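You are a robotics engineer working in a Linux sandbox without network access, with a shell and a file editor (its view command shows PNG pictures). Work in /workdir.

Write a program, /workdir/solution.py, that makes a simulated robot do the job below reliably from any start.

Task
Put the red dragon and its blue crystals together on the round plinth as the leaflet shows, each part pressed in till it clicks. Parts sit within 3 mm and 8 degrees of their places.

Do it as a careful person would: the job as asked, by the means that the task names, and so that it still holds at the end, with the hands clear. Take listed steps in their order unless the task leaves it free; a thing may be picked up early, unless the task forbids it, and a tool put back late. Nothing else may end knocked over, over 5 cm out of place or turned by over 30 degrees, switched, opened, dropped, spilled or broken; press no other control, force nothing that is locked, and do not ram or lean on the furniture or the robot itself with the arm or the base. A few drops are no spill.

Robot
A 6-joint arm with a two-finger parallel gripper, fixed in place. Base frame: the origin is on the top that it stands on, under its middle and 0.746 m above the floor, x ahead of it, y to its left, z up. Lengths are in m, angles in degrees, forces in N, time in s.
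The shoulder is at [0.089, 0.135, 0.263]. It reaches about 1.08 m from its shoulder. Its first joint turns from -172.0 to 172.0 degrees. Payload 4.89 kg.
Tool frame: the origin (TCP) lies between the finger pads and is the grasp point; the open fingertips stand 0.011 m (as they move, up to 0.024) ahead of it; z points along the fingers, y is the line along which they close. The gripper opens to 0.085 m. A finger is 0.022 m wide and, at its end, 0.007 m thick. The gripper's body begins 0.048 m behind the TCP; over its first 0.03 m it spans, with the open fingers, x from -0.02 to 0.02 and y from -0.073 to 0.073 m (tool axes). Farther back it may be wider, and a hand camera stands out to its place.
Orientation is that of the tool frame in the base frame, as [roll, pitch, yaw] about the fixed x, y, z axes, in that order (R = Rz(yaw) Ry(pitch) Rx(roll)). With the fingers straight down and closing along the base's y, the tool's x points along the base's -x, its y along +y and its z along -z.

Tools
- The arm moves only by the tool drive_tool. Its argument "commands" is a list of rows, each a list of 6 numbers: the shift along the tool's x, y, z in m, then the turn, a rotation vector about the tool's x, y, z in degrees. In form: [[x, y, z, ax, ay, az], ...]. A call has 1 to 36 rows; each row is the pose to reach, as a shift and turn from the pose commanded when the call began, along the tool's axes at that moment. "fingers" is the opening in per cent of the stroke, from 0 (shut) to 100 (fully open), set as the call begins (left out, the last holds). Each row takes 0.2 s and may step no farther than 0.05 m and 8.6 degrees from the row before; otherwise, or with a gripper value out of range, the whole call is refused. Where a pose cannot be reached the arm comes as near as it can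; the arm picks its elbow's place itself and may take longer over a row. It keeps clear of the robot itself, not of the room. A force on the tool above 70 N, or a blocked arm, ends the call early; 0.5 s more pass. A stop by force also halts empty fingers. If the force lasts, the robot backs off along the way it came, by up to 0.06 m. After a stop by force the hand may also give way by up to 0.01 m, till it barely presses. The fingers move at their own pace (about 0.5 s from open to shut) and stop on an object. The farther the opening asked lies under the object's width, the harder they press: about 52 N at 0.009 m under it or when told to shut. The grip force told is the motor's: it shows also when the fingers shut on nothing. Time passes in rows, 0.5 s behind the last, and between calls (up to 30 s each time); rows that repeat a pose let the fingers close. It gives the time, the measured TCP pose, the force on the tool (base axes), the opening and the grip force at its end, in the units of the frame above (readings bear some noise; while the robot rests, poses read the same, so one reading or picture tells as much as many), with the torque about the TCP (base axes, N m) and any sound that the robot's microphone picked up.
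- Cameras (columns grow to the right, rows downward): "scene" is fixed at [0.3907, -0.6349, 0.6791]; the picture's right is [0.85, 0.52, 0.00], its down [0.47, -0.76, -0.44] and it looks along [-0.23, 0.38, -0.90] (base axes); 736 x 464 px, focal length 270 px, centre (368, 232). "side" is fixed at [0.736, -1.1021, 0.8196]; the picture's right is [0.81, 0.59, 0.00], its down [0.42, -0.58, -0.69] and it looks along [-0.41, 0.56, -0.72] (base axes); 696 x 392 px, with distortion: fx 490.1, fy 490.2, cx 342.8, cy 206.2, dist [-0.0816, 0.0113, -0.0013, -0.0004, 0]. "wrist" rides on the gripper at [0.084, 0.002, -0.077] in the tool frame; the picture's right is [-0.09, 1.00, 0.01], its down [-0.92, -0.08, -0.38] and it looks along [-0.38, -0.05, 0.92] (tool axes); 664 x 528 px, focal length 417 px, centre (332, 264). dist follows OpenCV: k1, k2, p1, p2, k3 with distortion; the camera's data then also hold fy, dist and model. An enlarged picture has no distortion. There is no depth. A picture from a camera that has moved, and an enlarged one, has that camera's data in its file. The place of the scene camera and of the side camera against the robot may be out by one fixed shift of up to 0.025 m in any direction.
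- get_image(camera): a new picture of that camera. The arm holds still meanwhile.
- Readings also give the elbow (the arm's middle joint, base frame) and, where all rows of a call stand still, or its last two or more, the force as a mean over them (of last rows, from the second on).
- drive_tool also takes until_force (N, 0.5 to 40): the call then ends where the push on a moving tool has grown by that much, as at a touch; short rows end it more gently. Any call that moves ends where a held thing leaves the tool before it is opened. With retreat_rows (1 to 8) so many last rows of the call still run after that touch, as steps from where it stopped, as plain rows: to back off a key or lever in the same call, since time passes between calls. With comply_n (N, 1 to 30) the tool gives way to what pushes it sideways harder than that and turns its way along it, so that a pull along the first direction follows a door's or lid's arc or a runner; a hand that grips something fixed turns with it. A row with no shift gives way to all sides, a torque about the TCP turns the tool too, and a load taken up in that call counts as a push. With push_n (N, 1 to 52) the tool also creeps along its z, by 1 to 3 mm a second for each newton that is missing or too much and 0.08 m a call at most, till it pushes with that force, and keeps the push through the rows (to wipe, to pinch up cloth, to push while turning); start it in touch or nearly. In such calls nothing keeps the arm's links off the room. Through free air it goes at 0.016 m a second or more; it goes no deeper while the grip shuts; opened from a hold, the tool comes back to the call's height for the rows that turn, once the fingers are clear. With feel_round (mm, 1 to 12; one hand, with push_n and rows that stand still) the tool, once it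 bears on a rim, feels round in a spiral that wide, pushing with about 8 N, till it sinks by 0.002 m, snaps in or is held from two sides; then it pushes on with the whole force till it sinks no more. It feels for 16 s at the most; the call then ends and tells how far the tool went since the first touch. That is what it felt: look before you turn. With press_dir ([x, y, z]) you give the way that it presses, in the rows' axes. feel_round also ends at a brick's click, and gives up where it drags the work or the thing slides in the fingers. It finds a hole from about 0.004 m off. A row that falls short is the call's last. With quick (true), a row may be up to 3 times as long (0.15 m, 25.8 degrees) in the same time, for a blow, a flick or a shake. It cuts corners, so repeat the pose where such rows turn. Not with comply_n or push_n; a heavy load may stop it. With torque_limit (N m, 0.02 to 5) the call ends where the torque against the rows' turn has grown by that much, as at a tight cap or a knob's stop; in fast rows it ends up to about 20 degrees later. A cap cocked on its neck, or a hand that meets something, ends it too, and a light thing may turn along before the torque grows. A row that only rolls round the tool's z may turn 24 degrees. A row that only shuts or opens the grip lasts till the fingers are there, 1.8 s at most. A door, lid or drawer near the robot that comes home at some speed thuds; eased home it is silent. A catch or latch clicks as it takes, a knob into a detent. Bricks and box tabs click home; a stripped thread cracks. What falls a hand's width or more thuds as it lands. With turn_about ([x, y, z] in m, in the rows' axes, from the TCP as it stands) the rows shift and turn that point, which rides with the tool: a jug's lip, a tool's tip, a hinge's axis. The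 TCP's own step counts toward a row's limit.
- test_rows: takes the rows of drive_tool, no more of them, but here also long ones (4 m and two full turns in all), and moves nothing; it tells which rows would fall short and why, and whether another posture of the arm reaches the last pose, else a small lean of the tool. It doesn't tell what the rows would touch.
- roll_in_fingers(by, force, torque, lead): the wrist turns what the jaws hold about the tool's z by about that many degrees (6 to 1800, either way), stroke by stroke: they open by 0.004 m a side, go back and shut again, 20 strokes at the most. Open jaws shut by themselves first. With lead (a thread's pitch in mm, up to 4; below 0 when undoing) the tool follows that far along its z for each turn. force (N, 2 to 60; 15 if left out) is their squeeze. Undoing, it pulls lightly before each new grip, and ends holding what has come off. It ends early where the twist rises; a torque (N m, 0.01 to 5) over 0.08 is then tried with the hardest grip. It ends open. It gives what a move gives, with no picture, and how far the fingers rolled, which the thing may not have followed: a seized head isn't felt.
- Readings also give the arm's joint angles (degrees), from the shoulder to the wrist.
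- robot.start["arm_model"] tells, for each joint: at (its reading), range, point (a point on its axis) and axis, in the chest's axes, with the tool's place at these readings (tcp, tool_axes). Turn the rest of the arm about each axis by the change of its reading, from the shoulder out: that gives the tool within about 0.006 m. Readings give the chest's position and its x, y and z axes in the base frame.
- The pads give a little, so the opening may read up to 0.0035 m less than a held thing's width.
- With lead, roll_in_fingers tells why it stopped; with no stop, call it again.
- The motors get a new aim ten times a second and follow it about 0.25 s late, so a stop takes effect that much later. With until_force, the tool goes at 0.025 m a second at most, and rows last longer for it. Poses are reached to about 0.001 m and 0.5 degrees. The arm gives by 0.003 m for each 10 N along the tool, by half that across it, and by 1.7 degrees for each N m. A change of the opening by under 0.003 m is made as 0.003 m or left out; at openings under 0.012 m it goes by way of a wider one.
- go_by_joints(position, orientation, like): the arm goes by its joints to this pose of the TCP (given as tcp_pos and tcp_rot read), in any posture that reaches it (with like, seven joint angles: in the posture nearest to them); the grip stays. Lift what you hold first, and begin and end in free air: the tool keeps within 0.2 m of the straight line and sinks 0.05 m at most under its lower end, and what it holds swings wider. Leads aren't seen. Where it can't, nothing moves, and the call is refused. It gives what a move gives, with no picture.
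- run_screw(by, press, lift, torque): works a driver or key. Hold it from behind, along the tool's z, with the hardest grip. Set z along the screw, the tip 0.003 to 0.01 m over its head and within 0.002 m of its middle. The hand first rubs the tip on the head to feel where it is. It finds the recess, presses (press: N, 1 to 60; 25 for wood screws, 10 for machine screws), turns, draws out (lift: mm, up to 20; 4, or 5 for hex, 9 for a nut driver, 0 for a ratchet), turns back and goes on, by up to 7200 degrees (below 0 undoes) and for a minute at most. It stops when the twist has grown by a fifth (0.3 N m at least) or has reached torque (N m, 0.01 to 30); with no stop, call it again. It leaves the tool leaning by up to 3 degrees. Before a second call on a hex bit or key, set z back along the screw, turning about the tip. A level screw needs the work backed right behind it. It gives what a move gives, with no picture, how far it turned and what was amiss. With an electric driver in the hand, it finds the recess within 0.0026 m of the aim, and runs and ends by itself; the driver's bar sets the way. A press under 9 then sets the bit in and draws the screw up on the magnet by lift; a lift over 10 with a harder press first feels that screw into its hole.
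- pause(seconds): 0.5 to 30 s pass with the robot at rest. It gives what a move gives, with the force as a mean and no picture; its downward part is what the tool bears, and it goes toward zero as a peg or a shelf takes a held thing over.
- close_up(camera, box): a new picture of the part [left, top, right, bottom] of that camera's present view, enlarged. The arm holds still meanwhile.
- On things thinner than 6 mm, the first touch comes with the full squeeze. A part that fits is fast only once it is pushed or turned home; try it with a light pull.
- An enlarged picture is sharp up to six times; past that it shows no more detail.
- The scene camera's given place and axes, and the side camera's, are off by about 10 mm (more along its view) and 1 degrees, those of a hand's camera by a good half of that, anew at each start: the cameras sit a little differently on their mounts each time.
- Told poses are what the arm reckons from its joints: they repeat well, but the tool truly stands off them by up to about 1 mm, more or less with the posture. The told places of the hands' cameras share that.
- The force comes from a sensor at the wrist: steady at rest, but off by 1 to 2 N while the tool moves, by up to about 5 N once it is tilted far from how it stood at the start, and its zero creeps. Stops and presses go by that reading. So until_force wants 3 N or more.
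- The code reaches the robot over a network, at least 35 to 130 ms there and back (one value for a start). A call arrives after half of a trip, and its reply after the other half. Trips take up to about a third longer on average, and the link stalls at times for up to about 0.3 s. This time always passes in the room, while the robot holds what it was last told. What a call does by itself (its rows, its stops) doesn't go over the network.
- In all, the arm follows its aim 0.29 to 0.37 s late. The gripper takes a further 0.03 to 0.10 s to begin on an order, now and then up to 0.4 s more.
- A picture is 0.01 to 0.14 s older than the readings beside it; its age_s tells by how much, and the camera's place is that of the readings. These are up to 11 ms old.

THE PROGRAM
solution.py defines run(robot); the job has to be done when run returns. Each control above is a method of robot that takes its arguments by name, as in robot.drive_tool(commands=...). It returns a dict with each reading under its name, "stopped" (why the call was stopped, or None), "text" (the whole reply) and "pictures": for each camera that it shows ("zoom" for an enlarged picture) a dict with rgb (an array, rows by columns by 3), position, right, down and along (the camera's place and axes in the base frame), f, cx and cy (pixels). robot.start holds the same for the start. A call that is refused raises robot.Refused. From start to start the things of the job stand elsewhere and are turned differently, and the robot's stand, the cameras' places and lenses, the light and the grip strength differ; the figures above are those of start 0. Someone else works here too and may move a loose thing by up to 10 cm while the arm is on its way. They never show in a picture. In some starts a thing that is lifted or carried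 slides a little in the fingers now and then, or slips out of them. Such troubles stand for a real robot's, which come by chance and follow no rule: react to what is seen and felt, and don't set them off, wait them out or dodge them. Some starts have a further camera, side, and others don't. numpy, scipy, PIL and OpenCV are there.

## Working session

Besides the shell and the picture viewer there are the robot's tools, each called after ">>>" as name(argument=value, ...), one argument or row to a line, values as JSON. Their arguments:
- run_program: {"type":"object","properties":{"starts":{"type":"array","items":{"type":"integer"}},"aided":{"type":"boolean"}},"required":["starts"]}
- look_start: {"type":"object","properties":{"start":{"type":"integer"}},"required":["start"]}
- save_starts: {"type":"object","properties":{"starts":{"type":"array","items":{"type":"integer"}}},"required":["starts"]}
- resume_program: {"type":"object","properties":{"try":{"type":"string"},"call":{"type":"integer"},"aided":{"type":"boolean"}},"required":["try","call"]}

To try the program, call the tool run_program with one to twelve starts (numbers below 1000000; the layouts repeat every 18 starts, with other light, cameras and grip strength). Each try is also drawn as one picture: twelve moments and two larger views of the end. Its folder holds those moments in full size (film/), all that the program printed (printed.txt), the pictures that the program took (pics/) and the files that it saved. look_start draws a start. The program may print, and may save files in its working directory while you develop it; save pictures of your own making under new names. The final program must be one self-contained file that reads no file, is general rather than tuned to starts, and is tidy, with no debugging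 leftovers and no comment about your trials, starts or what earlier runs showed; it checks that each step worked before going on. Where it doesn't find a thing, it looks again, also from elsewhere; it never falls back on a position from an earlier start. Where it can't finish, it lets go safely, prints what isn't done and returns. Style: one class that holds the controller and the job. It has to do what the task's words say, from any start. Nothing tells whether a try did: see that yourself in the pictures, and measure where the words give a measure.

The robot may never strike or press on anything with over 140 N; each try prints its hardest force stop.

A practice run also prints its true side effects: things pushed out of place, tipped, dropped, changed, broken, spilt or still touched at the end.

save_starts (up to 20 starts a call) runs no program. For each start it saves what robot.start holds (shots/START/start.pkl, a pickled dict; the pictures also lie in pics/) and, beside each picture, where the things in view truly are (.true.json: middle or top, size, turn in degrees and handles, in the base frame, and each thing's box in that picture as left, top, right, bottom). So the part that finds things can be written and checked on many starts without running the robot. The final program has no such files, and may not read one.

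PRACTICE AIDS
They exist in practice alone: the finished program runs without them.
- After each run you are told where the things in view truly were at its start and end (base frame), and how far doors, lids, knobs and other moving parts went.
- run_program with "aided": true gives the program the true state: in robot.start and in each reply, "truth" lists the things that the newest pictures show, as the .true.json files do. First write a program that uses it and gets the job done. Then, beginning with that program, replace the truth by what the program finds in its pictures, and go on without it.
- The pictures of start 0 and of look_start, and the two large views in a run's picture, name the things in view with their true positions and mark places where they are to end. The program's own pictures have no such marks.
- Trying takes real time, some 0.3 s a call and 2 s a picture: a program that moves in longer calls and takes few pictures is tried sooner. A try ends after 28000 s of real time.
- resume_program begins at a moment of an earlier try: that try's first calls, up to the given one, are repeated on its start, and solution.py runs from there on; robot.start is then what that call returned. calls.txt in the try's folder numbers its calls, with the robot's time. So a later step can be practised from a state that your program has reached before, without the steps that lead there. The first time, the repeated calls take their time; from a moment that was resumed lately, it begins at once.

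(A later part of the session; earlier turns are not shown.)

```bash
cd /workdir && ls && wc -l src/* && cat src/z_job.py
```

```text
__pycache__
dev
mont.py
pics
runs
shots
solution.py
src
start0
v
   83 src/a_geometry.py
  128 src/b_shapes.py
  111 src/c_mesh.py
  115 src/d_edges.py
  118 src/e_search.py
   63 src/f_calibrate.py
   83 src/g_arm.py
  157 src/h_room.py
  132 src/i_grasp.py
  104 src/j_survey.py
  715 src/z_job.py
 1809 total
# ---------------------------------------------------------------- the controller and the job

SURE = 0.56
PRESS = 55


class Setback(Exception):
    """A step went wrong; a new look and a new try may mend it."""


class DragonBuilder:
    """Finds the kit with the hand camera, then mounts the parts in the leaflet's order."""

    def __init__(self, robot):
        self.robot = robot
        self.held, self.clicks = None, 0
        self.read(robot.start)
        self.lens = view_of(robot.start["pictures"]["wrist"])
        self.camera = inverse(self.tool) @ self.lens.told
        self.camera_error, self.white = np.zeros(6), np.ones(3, np.float32)
        self.scale, self.sizes, self.table = 1.0, {"stand": 1.0}, 0.0
        self.poses, self.last_seen, self.on_table = {"stand": np.eye(4)}, {}, []
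        self.mounted, self.pressed = [], []
        self.failures = {name: [] for name in SEATS}

    # ------------------------------------------------------------ moving

    def read(self, reply):
        self.tool = pose(Rotation.from_euler("xyz", reply["tcp_rot"], degrees=True).as_matrix(), reply["tcp_pos"])
        self.gap = round(float(np.clip(reply["finger_gap"], 0, OPEN)), 4)
        self.force = np.array(reply["wrist_force"])
        sounds = " ".join(line for line in reply["text"].split("\n") if "heard" in line)
        self.clicks += sounds.count("snap") - sounds.count("pop")
        if self.held and (self.gap < 1.2 * MM or reply["gripper_force"] < 3):
            name = self.held.name
            self.last_seen[name], self.held = np.r_[self.tool[:2, 3], self.table], None
            raise Setback(f"the {name} slipped out of the fingers")

    def drive(self, poses, gap=None, **options):
        """Drive through tool poses; tells whether the arm went all the way."""
        if gap is not None:
            options["fingers"] = float(np.clip(100 * gap / OPEN, 0, 100))
        for k in range(0, len(poses), 20):
            steps = [inverse(self.tool) @ T for T in poses[k:k + 20]]
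            reply = self.robot.drive_tool(commands=[np.r_[T[:3, 3], turn_of(T)].tolist() for T in steps], **options)
            self.note(reply, options)  #DEV
            self.read(reply)
            if reply["stopped"] or "out of reach" in reply["text"]:
                return False
        return True

    def glide(self, T, step=0.015, **options):
        return self.drive(straight(self.tool, T, step), **options)

    def set_fingers(self, gap):
        self.drive([self.tool] * 3, gap)

    def model(self, name):
        return model_of(name, self.sizes.get(name, self.scale))

    def racks(self):
        return [rack for rack in RACKS if rack in self.poses]

    def missing(self):
        return [name for name in SEATS if name not in self.poses and not (self.held and self.held.name == name)]

    def room(self, without=()):
        """All that the arm has to keep clear of.

        Unseen things may reach up to floor, and a held part is carried behind edge, over the table."""
        things = tuple((name, self.sizes.get(name, self.scale), tuple(T.ravel())) for name, T in self.poses.items()
                       if name not in without)
        room = Record(cloud=cloud_around(things), table=self.table - 0.3 * MM, floor=0.3, wall=shift([0, 9, 0]), edge=-9)
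        if "leaflet" in self.poses:
            room.floor = 0.14 if set(WINGS) & set(self.missing()) else 0.06
            room.wall = self.poses["leaflet"] @ shift([0, 0.12, 0])
        for rack in self.racks():
            room.wall[:3, :3] = self.poses[rack][:3, :3]
            room.edge = self.poses[rack][:3, 3] @ room.wall[:3, 1] - 0.24 if self.held else room.edge
        return room

    def load(self, *gaps):
        """Balls that fill the hand, as it is and at further openings, and what it holds."""
        balls = [hand_balls(gap) for gap in {round(gap, 3) for gap in (self.gap,) + gaps}]
        if self.held:
            points = moved(inverse(self.held.grip), thinned(self.model(self.held.name).skin, 7 * MM))
            balls.append(np.c_[points, np.full(len(points), 3 * MM)])
        return np.concatenate(balls)

    def travel(self, goal, gap=None, gentle=0.0):
        """Go to a pose round everything known, by feel for a last gentle stretch; tells whether there was a way."""
        sweeps = route(self.room(), self.tool, goal, self.load(gap or self.gap))
        if sweeps is None:
            self.log("no route", joints_at(self.tool).round(), joints_at(goal).round())  #DEV
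            return False
        for T in sweeps:
            rows = T[:0:-3][::-1]
            far = np.flatnonzero(length((rows - goal)[:, :3, 3]) >= gentle).max(initial=-1) + 1
            if not (self.drive(rows[:far], gap) and self.drive(rows[far:], gap, until_force=10)):
                self.glide(T[max(0, length((T - self.tool).reshape(-1, 16)).argmin() - 3)])
                raise Setback("the arm was stopped on its way")
        return self.glide(goal)

    # ------------------------------------------------------------ looking

    def look(self, centre=None, radius=None):
        """A picture from the hand camera, enlarged around a place if one is given."""
        if centre is None:
            view = view_of(self.robot.get_image(camera="wrist")["pictures"]["wrist"])
        else:
            seen, size = moved(inverse(self.tool @ self.camera), centre), np.array(self.lens.rgb.shape[1::-1])
            half = size * np.clip(radius * self.lens.f / max(seen[2], 0.03) / size[1], 1 / 12, 1 / 2)
            middle = np.clip(to_pixels(self.lens, seen), half, size - half)
            box = np.round(np.r_[middle - half, middle + half]).astype(int).tolist()
            view = view_of(self.robot.close_up(camera="wrist", box=box)["pictures"]["zoom"])
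        view.tool, view.gap = view.told @ inverse(self.camera), self.gap
        self.keep(view)  #DEV
        view.rgb *= self.white
        view.pose = nudged(view.told, self.camera_error)
        return self.covered([view], self.poses)[0]

    def covered(self, views, sought=()):
        """Mark in views what the hand and the known things hide, but for the things sought."""
        for view in views:
            things = {name: T for name, T in self.poses.items() if name != "stand"}
            if self.held:
                things[self.held.name] = view.tool @ inverse(self.held.grip)
            names = [name for name in things if name not in sought]
            mesh = joined([hand_mesh(view.gap, slice(5))] + [self.model(name).mesh for name in names],
                          [view.tool] + [things[name] for name in names])
            view.cover = cv2.dilate(render(view, mesh, np.eye(4))[1].astype(np.float32), np.ones((3, 3)))
        return views

    def aimed_at(self, centre, roll, lean, distance, aside=(0, 0)):
        """The tool pose from which the camera has a place in view, in its middle or aside of that."""
        yaw = heading(centre - SHOULDER) + 166 - roll
        T = turn(UP * yaw) @ turn([lean[1], lean[0], 0]) @ turn([180, 0, 0])
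        return shift(centre - moved(T @ self.camera, distance * np.r_[aside, 1])) @ T

    def roomy(self, T):
        room = self.room()
        return T[(clearance(room, T, self.load(OPEN), 0.03, room.floor) > 0.02) & (joint_room(joints_at(T)) > 4)]

    def look_round(self, centre, radius, distance=0.24, sought=()):
        """Visit poses that show a place from ever new sides, with nothing in between."""
        T = np.array([self.aimed_at(centre, roll, (forward, sideways), far) for roll in range(-160, 161, 20)
                      for forward in (-25, 0, 20) for sideways in (-20, 0, 20) for far in (distance, distance + 0.1)])
        T = self.roomy(T)
        sights, tree = (T @ self.camera)[:, :3, 3] - centre, self.room(sought).cloud.tree
        lines = centre + unit(sights)[:, None, None] * np.arange(0.01, 0.2, 0.006)[:, None, None] \
            + directions(12) * radius * 0.5
        hidden = (tree.query(lines, distance_upper_bound=4 * MM)[0] < 1).any(1).mean(1)
        costs = 6 * hidden + 10 * length(sights) + (angle(sights, UP) / 45) ** 2
        while np.isfinite(costs).any():
            best = np.argmin(costs + length(joints_at(T) - joints_at(self.tool)) / 150)
            costs[best] = np.inf
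            if self.travel(T[best]):
                costs += np.maximum(55 - angle(sights, sights[best]), 0) / 8
                yield

    def views_of(self, centre, radius, count, sought=()):
        return [self.look(centre, radius) for _ in islice(self.look_round(centre, radius, sought=sought), count)]

    def look_from_high(self, centre, roll):
        """A wide picture from above everything on the table, or None where the arm can't get."""
        T = level([centre[0], centre[1], 0.36], heading(centre - SHOULDER) + 166 - roll) @ turn([180, 0, 0])
        return self.look() if joint_room(joints_at(T)) > 0 and self.travel(T, OPEN) else None

    # ------------------------------------------------------------ finding the kit

    def get_over_plinth(self):
        """Rise, and go over the plinth with the help of the fixed cameras; returns its rough place."""
        spots = [spot_plinth(view_of(picture), np.array([0.35, 0, 0.015]), 0.95)
                 for picture in self.robot.start["pictures"].values()]
        places = [spot.place for spot in sorted(spots, key=lambda spot: -spot.score) if spot.score > 0.12]
        places += [moved(turn(UP * yaw, SHOULDER), [0.62, 0, 0.015]) for yaw in (0, -35, 35, -70, 70)]
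        for goal in (np.r_[self.tool[:2, 3], 0.36], np.r_[places[0][:2], 0.36]):
            poses = straight(self.tool, pose(self.tool[:3, :3], goal), 0.03)
            self.drive(list(takewhile(lambda T: joint_room(joints_at(T)) > -3, poses)))
        for place in places:
            view = self.look_from_high(place, 45 * np.sign(joints_at(self.tool)[5]))
            if view:
                spot = spot_plinth(view, place, 0.5)
                self.log("plinth spot", place, spot.place, spot.score)  #DEV
                if spot.score > 0.1:
                    yield spot.place

    def survey(self):
        """Find the leaflet and the plinth, calibrate the hand camera on the plinth, and find every part."""
        for centre in self.get_over_plinth():
            self.poses = {"stand": np.eye(4)}
            way = np.sign(joints_at(self.tool)[5])
            wide = list(filter(None, (self.look_from_high(centre, way * roll) for roll in (135, 45, -45, -135))))
            if len(wide) < 2:
                continue
            self.balance(wide, wide, centre)
            if self.find_leaflet(wide, centre * [1, 1, 0], 5) and self.calibrate(centre, wide):
                self.find_leaflet(self.covered(wide, ["leaflet"]), self.poses["plinth"][:3, 3], 0.5)
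                self.find_missing(wide)
                return True
        raise Setback("the plinth and the leaflet weren't found")

    def balance(self, views, others, centre):
        """Make the stone of the plinth grey, in the other views and from now on."""
        stone = centre + directions(300)[None] * [0.045, 0.045, 0]
        colour = np.median(np.concatenate([sample(view.rgb, project(view, stone))[0] for view in views]), 0) + 1
        self.white = self.white * colour.mean() / colour
        for view in others:
            view.rgb *= colour.mean() / colour

    def find_leaflet(self, views, plinth, doubt):
        for view in views:
            view.doubt = doubt
        fit = fit_leaflet(views, mesh_of(SOLIDS["leaflet"]), plinth)
        self.log("leaflet", fit.share, fit.pose[:3, 3], fit.size)  #DEV
        if fit.share > 0.4:
            self.poses["leaflet"], self.sizes["leaflet"] = fit.pose, fit.size
        return fit.share > 0.4

    def calibrate(self, centre, wide):
        """Look at the plinth from many sides: that gives the camera's true seat, the plinth and the kit's size."""
        shots = ((-140, 0, 0.3, (0, 0)), (-100, 0, 0.3, (0.42, 0)), (-60, 25, 0.3, (0, -0.3)),
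                 (-20, -10, 0.3, (-0.42, 0)), (20, 15, 0.33, (0, 0)), (60, -20, 0.28, (0.42, -0.2)),
                 (100, 5, 0.3, (-0.42, -0.2)), (140, -10, 0.27, (0, 0)))
        for _ in range(2):
            views = []
            for roll, lean, distance, aside in shots[::-1 if joints_at(self.tool)[5] > 0 else 1]:
                T = self.roomy(np.array([self.aimed_at(centre, roll, (lean + (12 - lean) * k, 0), distance + 0.1 * k,
                                                       np.multiply(aside, 1 - k * k)) for k in np.linspace(0, 1, 9)]))
                if len(T) and self.travel(T[0]):
                    views.append(self.look(centre, 0.115))
            if len(views) < 4:
                return False
            self.camera_error, points = camera_error(views, centre)
            for view in views + wide:
                view.pose = nudged(view.told, self.camera_error)
            top = np.median(np.r_[points[length(points - centre) < 0.06, 2], 0.022])
            fit = fit_plinth(views[3:] + views[:3], mesh_of(SOLIDS["plinth"]), np.r_[centre[:2], top - 0.0255],
                             (0.93, 1.0), 4)
            self.log("plinth", len(views), fit.share, fit.pose[:3, 3], fit.size, top, self.camera_error)  #DEV
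            if fit.share > 0.62:
                self.poses["plinth"], self.scale, self.table = fit.pose, fit.size, fit.pose[2, 3]
                self.balance(views, wide, centre)
                return True
            centre = spot_plinth(self.look(), centre, 0.3).place
        return False

    def find_missing(self, views, near=None):
        """Look at every coloured lump that isn't accounted for, in ever more of the table, till no part is missing."""
        middle = moved(self.poses["leaflet"], [0, -0.33, 0])
        places = [moved(self.poses["leaflet"], [x, y, 0]) for y, row in ((-0.33, (-0.25, 0.25, 0, -0.5, 0.5)),
                                                                         (-0.05, (-0.4, 0.4))) for x in row]
        if near is not None:
            places = [near] + sorted(places, key=lambda place: length(place - near))
        for place in [None] * bool(views) + places:
            if place is not None:
                views = views[-6:] + self.wide_views(place, 2)
            tried = []
            for blue in (False, True):
                while names := [name for name in self.missing() if (name == "crystal") == blue]:
                    lumps = [lump for lump in blobs(self.covered(views), middle, 0.7, blue)
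                             if all(length(lump.centre - other) > 0.02 for other in tried)]
                    if not lumps or len(tried) > 9:
                        break
< truncated lines 288-456 >
        """The grasps that can begin to bring a part home, or else away from some points, best first, and its places."""
        grasps, room = grasps_of(name, self.scale), self.room([name, *without])
        places = self.places_for(name, room)
        doubts = np.zeros(len(grasps.cost))
        for k in self.failures[name]:
            alike = length((grasps.pose - grasps.pose[k])[:, :3, :3].reshape(-1, 9)) < 0.8
            doubts += (grasps.hold == grasps.hold[k]) * (0.7 + 1.5 * alike) + alike
        if away_from:
            places = [place for place in places if not place.goal]
            for place in places:
                middle = moved(place.pose, shape_of(name, self.scale).middle)
                place.goal = True
                place.fee += 100 * np.maximum(0.2 - length((middle - away_from)[:, :2]), 0).sum()
        total = plan_moves(room, grasps, self.poses[name], places, grasps.firm | bool(away_from), doubts)
        self.log("plan", name, total.min(), total.min() < np.inf and [places[k].on for k in plan_moves.chain], without, len(away_from))  #DEV
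        return [Record(number=k, pose=grasps.pose[k], width=grasps.width[k], final=grasps.firm[k] or bool(away_from))
                for k in np.argsort(total)[:60] if total[k] < np.inf], places

    def next_move(self, name):
        """The part to move next, with its grasps and places: the one named, or a loose one that is in its way."""
        grasps, places = self.plan(name)
        if grasps:
            return name, grasps, places
        points = [self.poses[name][:3, 3], self.seat_of(name)[:3, 3]]
        for other in sorted(self.loose(name), key=lambda other: length(self.poses[other][:3, 3] - points).min()):
            if self.plan(name, [other])[0]:
                grasps, places = self.plan(other, away_from=points)
                if grasps:
                    return other, grasps, places
        raise Setback(f"there is no way to take the {name} to its seat")

    # ------------------------------------------------------------ handling a part

    def reach_for(self, name, grasps):
        """Bring the open hand up to a part, for the best grasp that the arm gets to."""
        for grasp in grasps[:2] + grasps[2::8]:
            self.failures[name].append(grasp.number)
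            if self.travel(self.poses[name] @ grasp.pose @ shift(-STAND_OFF * UP), grasp.width + PLAY, 0.04):
                return grasp
        raise Setback(f"the hand doesn't get to the {name}")

    def pick(self, name, grasps):
        """Take a last look at a part from close by, close in on it and grip it."""
        shape, T, grasp = shape_of(name, self.scale), self.poses[name], self.reach_for(name, grasps)
        self.log("grasp", grasps_of(name, self.scale).hold[grasp.number], "z", grasp.pose[:3, 2].round(2), "tilt", angle(self.tool[:3, 2], -UP).round())  #DEV
        view = self.look(moved(T, shape.middle), shape.radius + 0.005)
        fit = refine(self.covered([view], [name]), shape, T, doubt=(0.7, 0.7, 0.5, 0.7, 0.7, 0.7))
        self.log("pregrasp", fit.share, ((fit.pose - T)[:3, 3] / MM).round(1))  #DEV
        if 0 < fit.share < 0.42:
            raise Setback(f"the {name} isn't where it was")
        T = fit.pose @ grasp.pose
        if self.glide(T, 0.004, until_force=6) or apart(self.tool, T)[0] < 2.5 * MM:
            self.set_fingers(0)
            self.log("gripped", self.gap / MM, grasp.width / MM, self.force)  #DEV
            if self.gap > max(1.5 * MM, 0.75 * grasp.width - 4 * MM):
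                self.held = Record(name=name, grip=inverse(fit.pose) @ self.tool, grasp=grasp)
                del self.poses[name]
                return
            self.set_fingers(grasp.width + PLAY)
        self.glide(T @ shift(-STAND_OFF * UP))
        raise Setback(f"the fingers didn't get hold of the {name}")

    def held_pose(self):
        return self.tool @ inverse(self.held.grip)

    def check_held(self):
        """See how the part sits in the fingers; returns the view."""
        name, T = self.held.name, self.held_pose()
        shape = shape_of(name, self.scale)
        views = self.covered([self.look(moved(T, shape.middle), shape.radius + 0.012)], [name])
        fit = refine(views, shape, T, doubt=(1.5, 1.5, 1.5, 4, 4, 4))
        if fit.share < 0.68:
            turns = Rotation.from_matrix(T[:3, :3]) * Rotation.from_rotvec(
                np.random.default_rng(5).normal(size=(300, 3)) * 0.25)
            fit = best_of([fit, refine(views, shape, T, (8, 6, 4, 3, 2, 1.2, 0.8, 0.5), (3, 3, 3, 10, 10, 10)),
                           search(views, shape, moved(T, shape.heart), 0.002, turns=turns, count=4)])
        E = inverse(T) @ fit.pose  #DEV
        self.log("in hand", fit.share, (E[:3, 3] / MM).round(1), turn_of(E).round(1), "sd", fit.doubt.round(1), "gap", self.gap / MM)  #DEV
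        if fit.share > 0.45:
            self.held.grip = inverse(fit.pose) @ self.tool
        return views[0]

    def lift(self):
        """Raise the held part a little, the way that is most clear.

        It is carried in a light grip, since a hard one flings a part that slips."""
        if self.gap > 7.5 * MM:
            self.set_fingers(self.gap - 3.5 * MM)
        ways = np.r_[[UP], directions(60)[:14]]
        room, load = self.room(), self.load()
        clear = sum(clearance(room, np.array([shift(way * far) @ self.tool for way in ways]), load, 6 * MM)
                    for far in (0.008, 0.016, 0.025))
        upright = self.held_pose()[2, 2] > 0.98
        self.glide(shift(0.025 * ways[0 if upright else np.argmax(clear + 0.01 * ways[:, 2])]) @ self.tool, 0.005)

    def carry(self, places):
        """Take the held part to just over the best place that it can be put in with this grip."""
        room, held = self.room(), self.held
        best_fee = min(place.fee for place in places if place.goal)
        costs = np.array([place.fee - best_fee if place.goal and held.grasp.final else place.left for place in places])
        costs = costs.clip(0, 60) + [hold_costs(room, shift(UP * MM) @ place.pose, held.grip[None],
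                                                np.array([held.grasp.width]), True)[0] for place in places]
        for k in np.argsort(costs)[:8]:
            over = shift(UP * (places[k].depth + 0.012)) @ places[k].pose
            if costs[k] < np.inf and self.travel(over @ held.grip, gentle=0.03):
                self.log("carried to", places[k].on, costs[k], "up", places[k].pose[2, :3].round(2), "tilt", angle(self.tool[:3, 2], -UP).round())  #DEV
                return places[k]
        raise Setback(f"there is no place for the {held.name} in this grip")

    def aim(self, place, view):
        """Correct a place by what the view from just over it shows."""
        T, mouth = self.poses[place.on], place.pose[:3, 3]
        if place.on == "plinth":
            names, shape = ["plinth"] + self.mounted, self.dragon(mouth)
        else:
            names, shape = [place.on], Record(mesh=self.model(place.on).mesh, middle=moved(inverse(T), mouth))
        fit = refine(self.covered([view], names), shape, T, doubt=(0.8, 0.8, 0.4, 0.05, 0.05, 0.3))
        self.log("aim", fit.share, ((moved(fit.pose, shape.middle) - mouth) / MM).round(1), turn_of(inverse(T) @ fit.pose)[2])  #DEV
        if fit.share > 0.4:
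            place.pose = fit.pose @ inverse(T) @ place.pose
        elif place.on == "plinth" and fit.share:
            self.find_plinth_again()
            return np.less(apart(T, self.poses["plinth"]), (2 * MM, 1)).all()
        return True

    def all_clicked(self):
        return self.clicks > len(self.mounted)

    def press(self, place, force, rest):
        """Press the held part down till it clicks or bears the force, then ease off; tells whether it went in.

        On the rim of a hole it slides round in a spiral, and it gives way before it levers anything loose."""
        turns = np.sqrt(np.arange(121) * 0.36)[:, None]
        spiral = 0.4 * turns * np.c_[np.cos(2 * np.pi * turns), np.sin(2 * np.pi * turns), 0 * turns]
        rim, borne = place.depth / MM - 1.8, 0
        for _ in range(80):
            push, height = self.force - rest, (self.held_pose() - place.pose)[2, 3] / MM
            inside = not place.depth or height < 0.47 * place.depth / MM
            rim = max(rim, height) if push[2] > 2.5 else rim
            wanted = force if inside else min(force, 4.5 + 3 * max(rim - height, 0))
            bears, high = push[2] > 0.75 * wanted, place.depth and height > 2.5
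            self.log("   press", len(spiral), (moved(inverse(place.pose), self.held_pose()[:3, 3]) / MM).round(1), (push @ place.pose[:3, :3]).round(1))  #DEV
            borne += inside and bears
            if borne > (10 if high else 2) or self.all_clicked() or height < -4 or len(spiral) < 4:
                break
            sideways = unit(push[:2] + 1e-6) * np.clip((length(push[:2]) - 3 * bool(bears and high)) / 6, 0, 0.8)
            steps = np.r_[sideways, np.clip((push[2] - wanted) / 5, -1.5, 1)][None]
            if bears and high:
                steps, spiral = steps + spiral[1:4] - spiral[0], spiral[3:]
            self.drive([shift(step * MM) @ self.tool for step in steps])
        for _ in range(6):
            push = self.force - rest
            if length(push) < 3.5:
                break
            self.drive([shift(np.clip(push / [8, 8, 5], -6, 6) * MM) @ self.tool])
        if borne and force == PRESS:
            self.pressed.append(self.held.name)
        return inside

    def lower(self, place):
        """Set the held part down or into its hole; tells whether it is there."""
        T, home = place.pose @ self.held.grip, place.on == "plinth" and self.held.grasp.final
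        for rise in (6 * MM, 3 * MM):
            self.glide(shift(UP * (place.depth + rise)) @ T)
        rest = self.force
        self.glide(shift(-2 * MM * UP) @ T, 0.001, until_force=3.5)
        return self.press(place, PRESS if home else 9 if place.depth else 3, rest)

    def put(self, places):
        """Put the held part in the best of its places."""
        self.lift()
        for _ in range(4):
            self.check_held()
            place, grip = self.carry(places), self.held.grip
            self.set_fingers(0)
            view = self.check_held()
            if place.on != "table" and not self.aim(place, view):
                places = self.places_for(self.held.name, self.room())
            elif np.less(apart(grip, self.held.grip), (3 * MM, 4)).all() and self.lower(place):
                return
            self.lift()
        raise Setback(f"the {self.held.name} didn't go into its hole")

    def release(self):
        held, T = self.held, self.held_pose()
        self.poses[held.name], self.held = T, None
        self.set_fingers(max(self.gap, held.grasp.width) + PLAY)
        self.glide(self.tool @ shift(-STAND_OFF * UP), 0.008)

    def put_back(self, T):
        """Set the held part down where it lay or, if there is no way there, on what is below."""
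        with suppress(Setback):
            self.travel(shift(0.02 * UP) @ T @ self.held.grip, gentle=0.03)
        if self.held:
            self.glide(shift(-0.3 * UP) @ self.tool, 0.003, until_force=4)
            self.release()

    def transfer(self, name, grasps, places):
        """Take a part one step on its way; the hand ends empty."""
        start, seated = self.poses[name], self.in_seat(name, (3 if name in self.pressed else 8) * MM)
        self.pick(name, grasps)
        try:
            if seated and self.held.grasp.final:
                self.press(places[0], PRESS, self.force)
            else:
                self.put(places)
                self.failures[name].pop()
            self.release()
        finally:
            if self.held:
                self.put_back(start)

    # ------------------------------------------------------------ the job

    def check_plinth(self, views, place):
        """Note how the plinth stands after a part was pushed into it."""
        fit = refine(self.covered(views, ["plinth"] + self.mounted), self.dragon(place), self.poses["plinth"],
                     (6, 4, 3, 2, 1.2, 0.8, 0.5), (3, 3, 0.2, 0.02, 0.02, 2))
        self.log("plinth after", fit.share, ((fit.pose - self.poses["plinth"])[:3, 3] / MM).round(1))  #DEV
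        if fit.share > 0.5:
            self.set_plinth(fit.pose)
        else:
            self.find_plinth_again()

    def press_others_again(self):
        """Press the mounted parts once more, till the one that has popped loose clicks."""
        for name in self.mounted:
            grasps, places = self.plan(name)
            firm = [grasp for grasp in grasps if grasp.final]
            if firm and not self.all_clicked():
                with suppress(Setback):
                    self.transfer(name, firm, places)

    def advance(self, name):
        """Look how a part lies and take it one step on; tells whether it has clicked and sits in its place."""
        if name in self.poses and not self.all_clicked():
            self.check_around(self.poses[name][:3, 3], name)
        views = self.locate(name)
        if not views:
            raise Setback(f"the {name} wasn't found")
        if self.all_clicked() or apart(self.poses[name], self.seat_of(name))[0] < 0.015:
            self.check_plinth(views, self.poses[name][:3, 3])
            E = inverse(self.seat_of(name)) @ self.poses[name]  #DEV
            self.log("SEATED", name, self.clicks, (E[:3, 3] / MM).round(1), turn_of(E).round(1))  #DEV
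        if self.in_seat(name, 3 * MM) and (self.all_clicked() or self.pressed.count(name) > 1):
            if not self.all_clicked():
                self.press_others_again()
            self.mounted.append(name)
            self.clicks = len(self.mounted)
            self.set_plinth(self.poses["plinth"])
            return True
        self.clicks = min(self.clicks, len(self.mounted))
        self.transfer(*self.next_move(name))
        return False

    def keep_trying(self, tries, step, *things):
        """Repeat a step till it succeeds."""
        trouble = "a part didn't click home"
        for _ in range(tries):
            try:
                if step(*things):
                    return
            except (Setback, self.robot.Refused) as setback:
                self.log("SETBACK", setback)  #DEV
                trouble = setback
        raise Setback(trouble)

    def run(self):
        try:
            self.keep_trying(3, self.survey)
            for name in SEATS:
                self.checkpoint(name)  #DEV
                self.keep_trying(16, self.advance, name)
            print("The dragon and its crystals are mounted.")
        except Setback as trouble:
            print(f"Stopped: {trouble}. Not mounted: {', '.join(name for name in SEATS if name not in self.mounted)}.")
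        with suppress(Setback):
            self.travel(shift(0.08 * UP) @ self.tool)


def run(robot):
    DragonBuilder(robot).run()
```

```bash
cd /workdir && cat src/a_* src/b_* src/c_*
```

```text
from contextlib import suppress
from functools import cache, lru_cache
from itertools import islice, product, takewhile
from types import SimpleNamespace as Record

import cv2
import numpy as np
from scipy import ndimage
from scipy.interpolate import CubicSpline
from scipy.sparse.csgraph import dijkstra
from scipy.spatial import ConvexHull, cKDTree
from scipy.spatial.transform import Rotation

MM = 0.001
UP = np.array([0.0, 0.0, 1.0])


# ---------------------------------------------------------------- poses

def unit(v):
    v = np.asarray(v, float)
    return v / np.maximum(np.linalg.norm(v, axis=-1, keepdims=True), 1e-12)


def length(v):
    return np.linalg.norm(v, axis=-1)


def pose(axes=np.eye(3), place=(0, 0, 0)):
    T = np.eye(4)
    T[:3, :3], T[:3, 3] = axes, place
    return T


def shift(v):
    return pose(place=v)


def turn(degrees, about=(0, 0, 0)):
    """The turn by a rotation vector about a point."""
    R = cv2.Rodrigues(np.radians(np.asarray(degrees, float)))[0]
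    return pose(R, about - R @ about)


def turn_of(T):
    return Rotation.from_matrix(T[:3, :3]).as_rotvec(degrees=True)


def inverse(T):
    return pose(T[:3, :3].T, -T[:3, :3].T @ T[:3, 3])


def moved(T, points):
    return np.asarray(points) @ T[:3, :3].T + T[:3, 3]


def nudged(T, step, about=(0, 0, 0)):
    """T after a small step (mm, degrees) in its own axes."""
    return T @ shift(np.asarray(step[:3]) * MM) @ turn(step[3:6], about)


def apart(A, B):
    """Distance and angle between two poses."""
    return length(A[:3, 3] - B[:3, 3]), length(turn_of(inverse(A) @ B))


def angle(a, b):
    return np.degrees(np.arccos(np.clip((unit(a) * unit(b)).sum(-1), -1, 1)))


def heading(v):
    return np.degrees(np.arctan2(v[1], v[0]))


def level(place, yaw):
    return shift(place) @ turn(UP * yaw)


def directions(count):
    """Evenly spread unit vectors."""
    k = np.arange(count) + 0.5
    z, around = 1 - 2 * k / count, k * np.pi * (3 - 5 ** 0.5)
    return np.c_[np.sqrt(1 - z * z) * np.cos(around), np.sqrt(1 - z * z) * np.sin(around), z]
# ---------------------------------------------------------------- the kit, in mm at full size

# A solid is a kind, a colour, the sides (x or -x) that it stands on, and cross-sections: x, y, z and half widths.
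NOTHING, RED, GREY, IVORY, YELLOW, BLUE, SKIN, HOLE, BLACK, WOOD, VAGUE = range(11)
ONE, BOTH = (1,), (1, -1)
WINGS, RACKS = ("right wing", "left wing"), ("right rack", "left rack")
WING = [
    ("block", GREY, ONE, [[0, 0, -10.5, 2.1, 2.1], [0, 0, -8.9, 3.7, 3.7], [0, 0, 0, 3.7, 3.7]]),
    ("stack", RED, ONE, [[0, 0, 0, 8.3], [0.7, 0, 11.1, 7.4]]),
    ("tube", RED, ONE, [[0.2, 0.1, 7, 6.9], [4.1, 0.9, 37, 6.1], [11, -0.1, 66, 5.8]]),
    ("ball", RED, ONE, [[11.9, -0.4, 69.7, 6.4, 6.3, 6.5]]),
    ("cone", IVORY, ONE, [[12.6, 0.6, 71, 3.1], [9.7, -2.8, 82.3, 0.2]]),
    ("tube", RED, ONE, [[11.9, -0.4, 69.7, 3.3], [38.4, 1.8, 88.9, 2.3], [65.7, 4.1, 103.7, 1.1]]),
    ("tube", RED, ONE, [[11.9, -0.4, 69.7, 3.3], [58.8, 4.8, 73.8, 2.3], [109.5, 10.7, 73, 1.2]]),
    ("tube", RED, ONE, [[11.9, -0.4, 69.7, 3.2], [58, 6.9, 51.4, 2.2], [101.9, 14, 29, 1.1]]),
    ("tube", RED, ONE, [[11.9, -0.4, 69.7, 3.3], [34, 4.6, 42.5, 2.2], [56.3, 9.8, 9.6, 1.1]]),
    ("sheet", SKIN, ONE, [[11.9, -0.4, 69.7], [65.7, 4.1, 103.7], [68.6, 5.2, 91], [88.1, 8, 77.1], [89.2, 8, 74.4],
                          [109.5, 10.7, 73], [92.7, 9.9, 60.5], [90.9, 11.3, 43.9], [97.8, 13.1, 33.5], [101.9, 14, 29],
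                          [81.8, 11.4, 30.2], [66.4, 9.7, 26.6], [57.6, 9.4, 17.2], [56.3, 9.8, 9.6], [42.9, 7.4, 16.8],
                          [29.2, 5.1, 20.5], [18, 3.5, 19.7], [3, 1.7, 12.4]]),
]
SOLIDS = {
    "left wing": WING,
    "right wing": [(kind, colour, (-1,), rows) for kind, colour, _, rows in WING],
    "plinth": [
        ("disc", BLACK, ONE, [[0, 0, 0, 89], [0, 0, 1.5, 89], [0, 0, 11.9, 87], [0, 0, 18.3, 87]]),
        ("block", GREY, ONE, [[0, 0, 18.3, 52.3, 65], [0, 0, 27.5, 52.3, 65]]),
        ("block", HOLE, ONE, [[0, 8.4, 27, 30, 44.6], [0, 8.4, 27.52, 30, 44.6]]),
        ("block", HOLE, ONE, [[37.7, -51.3, 27, 11.1, 11.1], [37.7, -51.3, 27.52, 11.1, 11.1]]),
        ("block", VAGUE, BOTH, [[60, 0, 18.3, 11.5, 55], [58, 0, 29, 10, 53]]),
        ("block", VAGUE, ONE, [[0, 71, 18.3, 38, 8], [0, 71, 25.5, 36, 6]]),
        ("block", VAGUE, ONE, [[0, -71, 18.3, 38, 8], [0, -71, 25.5, 36, 6]]),
    ],
    "crystal": [
        ("block", GREY, ONE, [[0, 0, 0, 8.9, 8.9], [0, 0, 1.6, 10.5, 10.5], [0, 0, 16.3, 10.5, 10.5],
                              [0, 0, 17.9, 8.9, 8.9]]),
        ("cone", BLUE, ONE, [[0, 0, 17, 5.6], [0, 0, 44.2, 5.6], [0, 0, 50.3, 0.1]]),
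        ("cone", BLUE, BOTH, [[5.1, 0, 17, 3.5], [7.4, 0, 29.7, 3.5], [8, 0, 35.5, 0.1]]),
        ("cone", BLUE, ONE, [[0, 5.1, 17, 3.5], [0, 7.4, 29.7, 3.5], [0, 8, 35.5, 0.1]]),
        ("cone", BLUE, ONE, [[0, -5.1, 17, 3.5], [0, -7.4, 29.7, 3.5], [0, -8, 35.5, 0.1]]),
    ],
    "body": [
        ("block", GREY, ONE, [[0, 0, 0, 27.6, 42.4], [0, 0, 1.6, 29.2, 44], [0, 0, 9.5, 29.2, 44]]),
        ("tube", RED, ONE, [[0, -48.1, 50.3, 5.8, 6.6], [0, -38, 49.7, 15.9, 15.2], [0, -20, 48.1, 20.4, 20.6],
                            [0, 2, 45.5, 18, 18], [0, 24, 43, 17.1, 17.2], [0, 40, 41.1, 12.1, 12.9],
                            [0, 49.2, 40, 6.2, 6.1]]),
        ("stack", RED, ONE, [[0, -31.3, 50, 15.1], [0, -31.4, 75.6, 11.9]]),
        ("stack", RED, BOTH, [[6.4, -2.4, 46, 11], [14.7, -2.1, 58, 9.5], [14.7, -2.1, 71.4, 8.4]]),
        ("stack", RED, ONE, [[0, 36.6, 43, 11.6], [0, 35.5, 60.9, 10.4]]),
        ("block", HOLE, ONE, [[0, -31.4, 75.1, 3.9, 3.9], [0, -31.4, 75.62, 3.9, 3.9]]),
        ("block", HOLE, BOTH, [[14.7, -2.1, 70.9, 3.9, 3.9], [14.7, -2.1, 71.42, 3.9, 3.9]]),
        ("block", HOLE, ONE, [[0, 35.5, 60.4, 3.9, 3.9], [0, 35.5, 60.92, 3.9, 3.9]]),
        ("tube", RED, BOTH, [[14.6, -23.1, 43.9, 9.4], [20.4, -17.9, 34.2, 7.4], [22.5, -20, 21.9, 5.7],
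                             [19.9, -28.4, 11.7, 4.8]]),
        ("tube", RED, BOTH, [[13.6, 29.1, 37.8, 10.5], [19.8, 15.7, 32, 8.5], [21.9, 17.5, 21.4, 6.5],
                             [21.1, 28.7, 12.2, 4.2]]),
        ("ball", RED, BOTH, [[19.9, -31.3, 12.7, 6.2, 7.6, 3.8]]),
        ("ball", RED, BOTH, [[21, 25.6, 12.6, 6, 7.6, 3.6]]),
        ("cone", IVORY, ONE, [[0, 11.3, 59.1, 2.6], [0, 14.8, 67.7, 0.2]]),
        ("cone", IVORY, ONE, [[0, 18.1, 58, 3.1], [0, 22.2, 67.6, 0.2]]),
        ("ball", YELLOW, ONE, [[0, -43.9, 45.1, 10.3, 7.3, 4.7]]),
        ("ball", YELLOW, ONE, [[0, -39.3, 38.6, 9, 5.6, 4]]),
        ("ball", YELLOW, ONE, [[0, -28.5, 32.8, 10.3, 7, 4.4]]),
        ("ball", YELLOW, ONE, [[0, -5.3, 30.1, 10, 6.6, 3.7]]),
        ("ball", YELLOW, ONE, [[0, 6.2, 30.4, 9.9, 6.4, 4.1]]),
    ],
    "tail": [
        ("block", GREY, ONE, [[0, 0, -10.5, 2.1, 2.1], [0, 0, -8.9, 3.7, 3.7], [0, 0, 0, 3.7, 3.7]]),
        ("stack", RED, ONE, [[0, 0, 0, 10.5], [0.2, 3.3, 14.7, 9.9]]),
        ("tube", RED, ONE, [[0, 0.9, 11.6, 9], [0.5, 8.1, 19.6, 8.6], [1, 20.9, 23.3, 7.8], [3.5, 35.6, 23.1, 6.8],
                            [9.6, 49.1, 23.6, 5.8], [21.9, 61.8, 30.1, 4.6], [35.3, 66.3, 45.8, 3.3],
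                            [38, 61.9, 59.3, 2.2]]),
        ("cone", IVORY, ONE, [[37, 61.8, 56.1, 0.5, 0.5], [38.2, 61.6, 61.9, 6.7, 2], [38.7, 58.7, 74.8, 0.1, 0.1]]),
        ("cone", IVORY, ONE, [[0.6, 8.3, 26.4, 2.1], [1, 10, 32.6, 0.3]]),
        ("cone", IVORY, ONE, [[0.7, 18, 29, 2.1], [1.5, 19.6, 35.2, 0.3]]),
        ("cone", IVORY, ONE, [[2.1, 28.9, 28.8, 2.1], [2.5, 30.4, 34.9, 0.3]]),
        ("cone", IVORY, ONE, [[4.9, 39.7, 27.4, 2.1], [5.5, 41.4, 33.9, 0.3]]),
        ("cone", IVORY, ONE, [[10.2, 49.5, 27.2, 2.1], [10.8, 51.6, 34.1, 0.3]]),
    ],
    "neck": [
        ("block", GREY, ONE, [[0, 0, -10.5, 2.1, 2.1], [0, 0, -8.9, 3.7, 3.7], [0, 0, 0, 3.7, 3.7]]),
        ("stack", RED, ONE, [[0, 0, 0, 12], [0, -1, 11.6, 11.3], [0, -4.6, 23.1, 10.5], [0, -8.2, 34.7, 9.9],
                             [0, -8.4, 46.2, 9.4]]),
        ("block", HOLE, ONE, [[0, -8.4, 45.7, 3.9, 3.9], [0, -8.4, 46.22, 3.9, 3.9]]),
        ("ball", YELLOW, ONE, [[0, -9, 14.6, 6.9, 4.7, 5.2]]),
        ("ball", YELLOW, ONE, [[0, -11.7, 23.2, 6.9, 4.7, 5.2]]),
        ("ball", YELLOW, ONE, [[0, -14.4, 31.5, 6.9, 4.7, 5.2]]),
        ("ball", YELLOW, ONE, [[0, -15.3, 39.8, 6.9, 4.7, 5.2]]),
        ("cone", IVORY, ONE, [[0, 9.3, 6.5, 1.8], [0, 13.9, 9, 0.2]]),
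        ("cone", IVORY, ONE, [[0, 8.5, 15.5, 1.8], [0, 12.7, 17.3, 0.2]]),
        ("cone", IVORY, ONE, [[0, 5.6, 23.7, 1.8], [0, 10.2, 25.7, 0.2]]),
        ("cone", IVORY, ONE, [[0, 2.5, 31.8, 1.8], [0, 6.3, 32.9, 0.2]]),
        ("cone", IVORY, ONE, [[0, 0.7, 39.5, 1.8], [0, 6.5, 42.5, 0.2]]),
    ],
    "head": [
        ("block", GREY, ONE, [[0, 0, -10.5, 2.1, 2.1], [0, 0, -8.9, 3.7, 3.7], [0, 0, 0, 3.7, 3.7]]),
        ("stack", RED, ONE, [[0, 0, 0, 9.4], [0, -0.7, 10, 10.4]]),
        ("ball", RED, ONE, [[0, -4.2, 14.6, 12.5, 15.6, 11.6]]),
        ("tube", RED, ONE, [[0, -8, 15.5, 9.9, 10.5], [0, -25, 15.9, 7.6, 7.6], [0, -44, 13.7, 5.4, 5.2]]),
        ("ball", RED, ONE, [[0, -42.9, 14.7, 5.8, 4, 4.6]]),
        ("tube", YELLOW, ONE, [[0, -7, 9.3, 6.7, 6.9], [0, -22, 6.3, 5, 5], [0, -38.9, 3.8, 2.9, 2.9]]),
        ("tube", IVORY, BOTH, [[6.3, 1, 22, 3.7], [9.5, 11.5, 28.2, 2.6], [10.5, 20, 39.9, 0.4]]),
        ("cone", IVORY, BOTH, [[9.4, 4.2, 12.6, 2.2], [12.8, 11.8, 13.8, 0.2]]),
        ("ball", YELLOW, BOTH, [[9.1, -14.7, 19.4, 2.5, 2.4, 2.4]]),
        ("ball", RED, BOTH, [[7.8, -13.7, 22.4, 3, 5, 1.7]]),
        ("cone", IVORY, BOTH, [[3.7, -41.9, 11.1, 1.3], [4.5, -41.9, 6.6, 0.2]]),
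        ("cone", IVORY, BOTH, [[3.7, -37.7, 11.7, 1.4], [4.4, -37.7, 6.6, 0.2]]),
        ("cone", IVORY, BOTH, [[4.2, -31.4, 10.9, 1.1], [4.2, -31.5, 6.8, 0.2]]),
        ("cone", IVORY, BOTH, [[4, -25.2, 12, 1.3], [4.5, -25.2, 7.2, 0.2]]),
    ],
}

# A rack's origin is on the table under its wing; its other holes are free to stand a part in.
RACK_TOP, RACK_ENDS = 24.7, {"right rack": 23, "left rack": 33.3}
RACK_HOLES = {"right rack": (-179,), "left rack": (-89.5, -179)}
for rack in RACKS:
    SOLIDS[rack] = [("block", WOOD, ONE, [[0, -89.5, z, 18, 89.5 + RACK_ENDS[rack]] for z in (0, RACK_TOP)])] + [
        ("block", HOLE, ONE, [[0, y, RACK_TOP + z, 3.9, 3.9] for z in (-0.5, 0.02)]) for y in RACK_HOLES[rack]]
SOLIDS["leaflet"] = [("block", IVORY, ONE, [[0, 0, 0, 212, 97], [0, 95, 268, 212, 2]])]
POLE = (-100, -160)
SOLIDS["stand"] = [("block", BLACK, ONE, [[6, -32, 0, 146, 183], [6, -32, 100, 146, 183]]),
                   ("disc", BLACK, ONE, [[*POLE, 100, 45], [*POLE, 130, 30], [*POLE, 300, 30]]),
                   ("disc", BLACK, ONE, [[60, 0, 100, 80], [60, 0, 340, 70]])]

# The leaflet's steps, with each part's place on the plinth; every part sits with the plinth's axes.
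SEATS = {"crystal": (37.7, -51.3, 20.7), "body": (0, 8.4, 20.7), "tail": (0, 43.9, 81.6),
         "right wing": (-14.65, 6.3, 92.1), "left wing": (14.65, 6.3, 92.1), "neck": (0, -23, 96.3),
         "head": (0, -31.4, 142.5)}
# ---------------------------------------------------------------- meshes

def rings_of(kind, rows):
    """The cross-sections of one solid, each a ring of points."""
    rows = np.array(rows, float)
    corners = np.array([[1, 1, 0], [-1, 1, 0], [-1, -1, 0], [1, -1, 0]])
    if kind == "block":
        return rows[:, None, :3] + corners * np.c_[rows[:, 3:5], rows[:, 2]][:, None]
    if kind == "sheet":
        return np.array([rows - [0, 0.9, 0], rows + [0, 0.9, 0]])
    sides = int(np.clip(4 * round(rows[:, 3].max() ** 0.5 * 1.5), 6, 64))
    around = np.arange(sides) * 2 * np.pi / sides
    circle = corners if kind == "bar" else np.c_[np.cos(around), np.sin(around), 0 * around]
    if kind == "ball":
        down = np.linspace(0.05, np.pi - 0.05, sides // 2 + 2)[:, None, None]
        return rows[0, :3] + rows[0, 3:] * (circle * np.sin(down) + UP * np.cos(down))
    if kind in ("tube", "stack") and len(rows) > 2:
        rows = CubicSpline(np.arange(len(rows)), rows, bc_type="natural")(np.arange(3 * len(rows) - 2) / 3)
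    if kind in ("stack", "disc"):
        return rows[:, None, :3] + circle * rows[:, 3, None, None]
    rings, across = [], np.array([1.0, 0.01, 0.0])
    for row, along in zip(rows, unit(np.gradient(rows[:, :3], axis=0))):
        across = unit(across - along * (across @ along))
        rings.append(row[:3] + circle[:, :1] * across * row[3] + circle[:, 1:2] * np.cross(along, across) * row[-1])
    return np.array(rings)


def mesh_of(solids, scale=1.0):
    """Triangles of a list of solids. Faces between which an edge can show lie in different patches."""
    points, faces, patches, colours = [], [], [], []
    for kind, colour, sides, rows in solids:
        for side in sides:
            rings = rings_of(kind, rows) * [side, 1, 1] * scale * MM
            count, n = rings.shape[:2]
            a = np.arange((count - 1) * n)
            b, fan = a - a % n + (a + 1) % n, np.arange(1, n - 1)
            new = np.r_[np.c_[a, b, b + n], np.c_[a, b + n, a + n], np.c_[0 * fan, fan + 1, fan],
                        np.c_[0 * fan, fan, fan + 1] + len(a)]
            rings = rings.reshape(-1, 3)
            if np.linalg.det(rings[new] - rings.mean(0)).sum() < 0:
                new = new[:, ::-1]
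            wall = {"block": a, "disc": a // n}.get(kind, 0 * a) + 2
            patch = np.r_[wall, wall, 0 * fan, 0 * fan + 1] * (colour not in (HOLE, SKIN))
            faces.append(new + sum(map(len, points)))
            patches.append(patch + len(colours))
            points.append(rings)
            colours += [colour] * (patch.max() + 1)
    return Record(points=np.concatenate(points), faces=np.concatenate(faces), patches=np.concatenate(patches),
                  colours=np.array(colours))


def joined(meshes, poses):
    """One mesh made of several, each at its pose."""
    points, patches = (np.cumsum([0] + [len(getattr(mesh, key)) for mesh in meshes]) for key in ("points", "colours"))
    return Record(points=np.concatenate([moved(T, mesh.points) for mesh, T in zip(meshes, poses)]),
                  faces=np.concatenate([mesh.faces + k for mesh, k in zip(meshes, points)]),
                  patches=np.concatenate([mesh.patches + k for mesh, k in zip(meshes, patches)]),
                  colours=np.concatenate([mesh.colours for mesh in meshes]))


def spread(counts):
    """For runs of these lengths: each element's run, and its place in that run."""
    counts = np.maximum(counts, 0).astype(int)
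    run = np.repeat(np.arange(len(counts)), counts)
    return run, np.arange(len(run)) - (np.cumsum(counts) - counts)[run]


def to_pixels(view, seen):
    """Pixels of points that are given in the camera's axes."""
    return seen[..., :2] / np.maximum(seen[..., 2:], 1e-3) * view.f + view.centre


def project(view, points):
    return to_pixels(view, moved(inverse(view.pose), points))


def rays(view, pixels):
    flat = (np.asarray(pixels, float) - view.centre) / view.f
    return np.concatenate([flat, np.ones_like(flat[..., :1])], -1) @ view.pose[:3, :3].T


def on_level(view, pixels, height):
    ray = rays(view, pixels)
    return view.pose[:3, 3] + ray * (height - view.pose[2, 3]) / np.minimum(ray[..., 2:], -1e-3)


def render(view, mesh, T):
    """For each pixel the face that shows there (-1 for none) and its inverse depth."""
    rows, columns = view.rgb.shape[:2]
    seen = moved(inverse(view.pose) @ T, mesh.points)
    corner = np.c_[to_pixels(view, seen), 1 / np.maximum(seen[:, 2], 1e-3)][mesh.faces]
    normal = np.cross(corner[:, 1] - corner[:, 0], corner[:, 2] - corner[:, 0])
    front = np.flatnonzero((normal[:, 2] < -1e-6) & (corner[:, :, 2].max(1) < 100))
    top = np.ceil(corner[front, :, 1].min(1)).clip(0, rows)
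    run, step = spread(np.ceil(corner[front, :, 1].max(1)).clip(0, rows) - top)
    face, v = front[run], top[run] + step
    a = corner[face]
    b = np.roll(a, 1, 1)
    crosses = (a[..., 1] <= v[:, None]) != (b[..., 1] <= v[:, None])
    cut = a[..., 0] + (v[:, None] - a[..., 1]) * (b - a)[..., 0] / np.where(crosses, (b - a)[..., 1], 1)
    left = np.ceil(np.where(crosses, cut, columns).min(1)).clip(0, columns)
    right = np.ceil(np.where(crosses, cut, 0).max(1)).clip(0, columns)
    slope = -normal[face, :2] / normal[face, 2:]
    first = a[:, 0, 2] + slope[:, 0] * (left - a[:, 0, 0]) + slope[:, 1] * (v - a[:, 0, 1])
    run, step = spread(right - left)
    pixel, near = (v * columns + left).astype(int)[run] + step, first[run] + slope[run, 0] * step
    nearest, shown = np.zeros(rows * columns), np.full(rows * columns, -1)
    np.maximum.at(nearest, pixel, near)
    wins = near == nearest[pixel]
    shown[pixel[wins]] = face[run[wins]]
    return shown.reshape(rows, columns), nearest.reshape(rows, columns)
```

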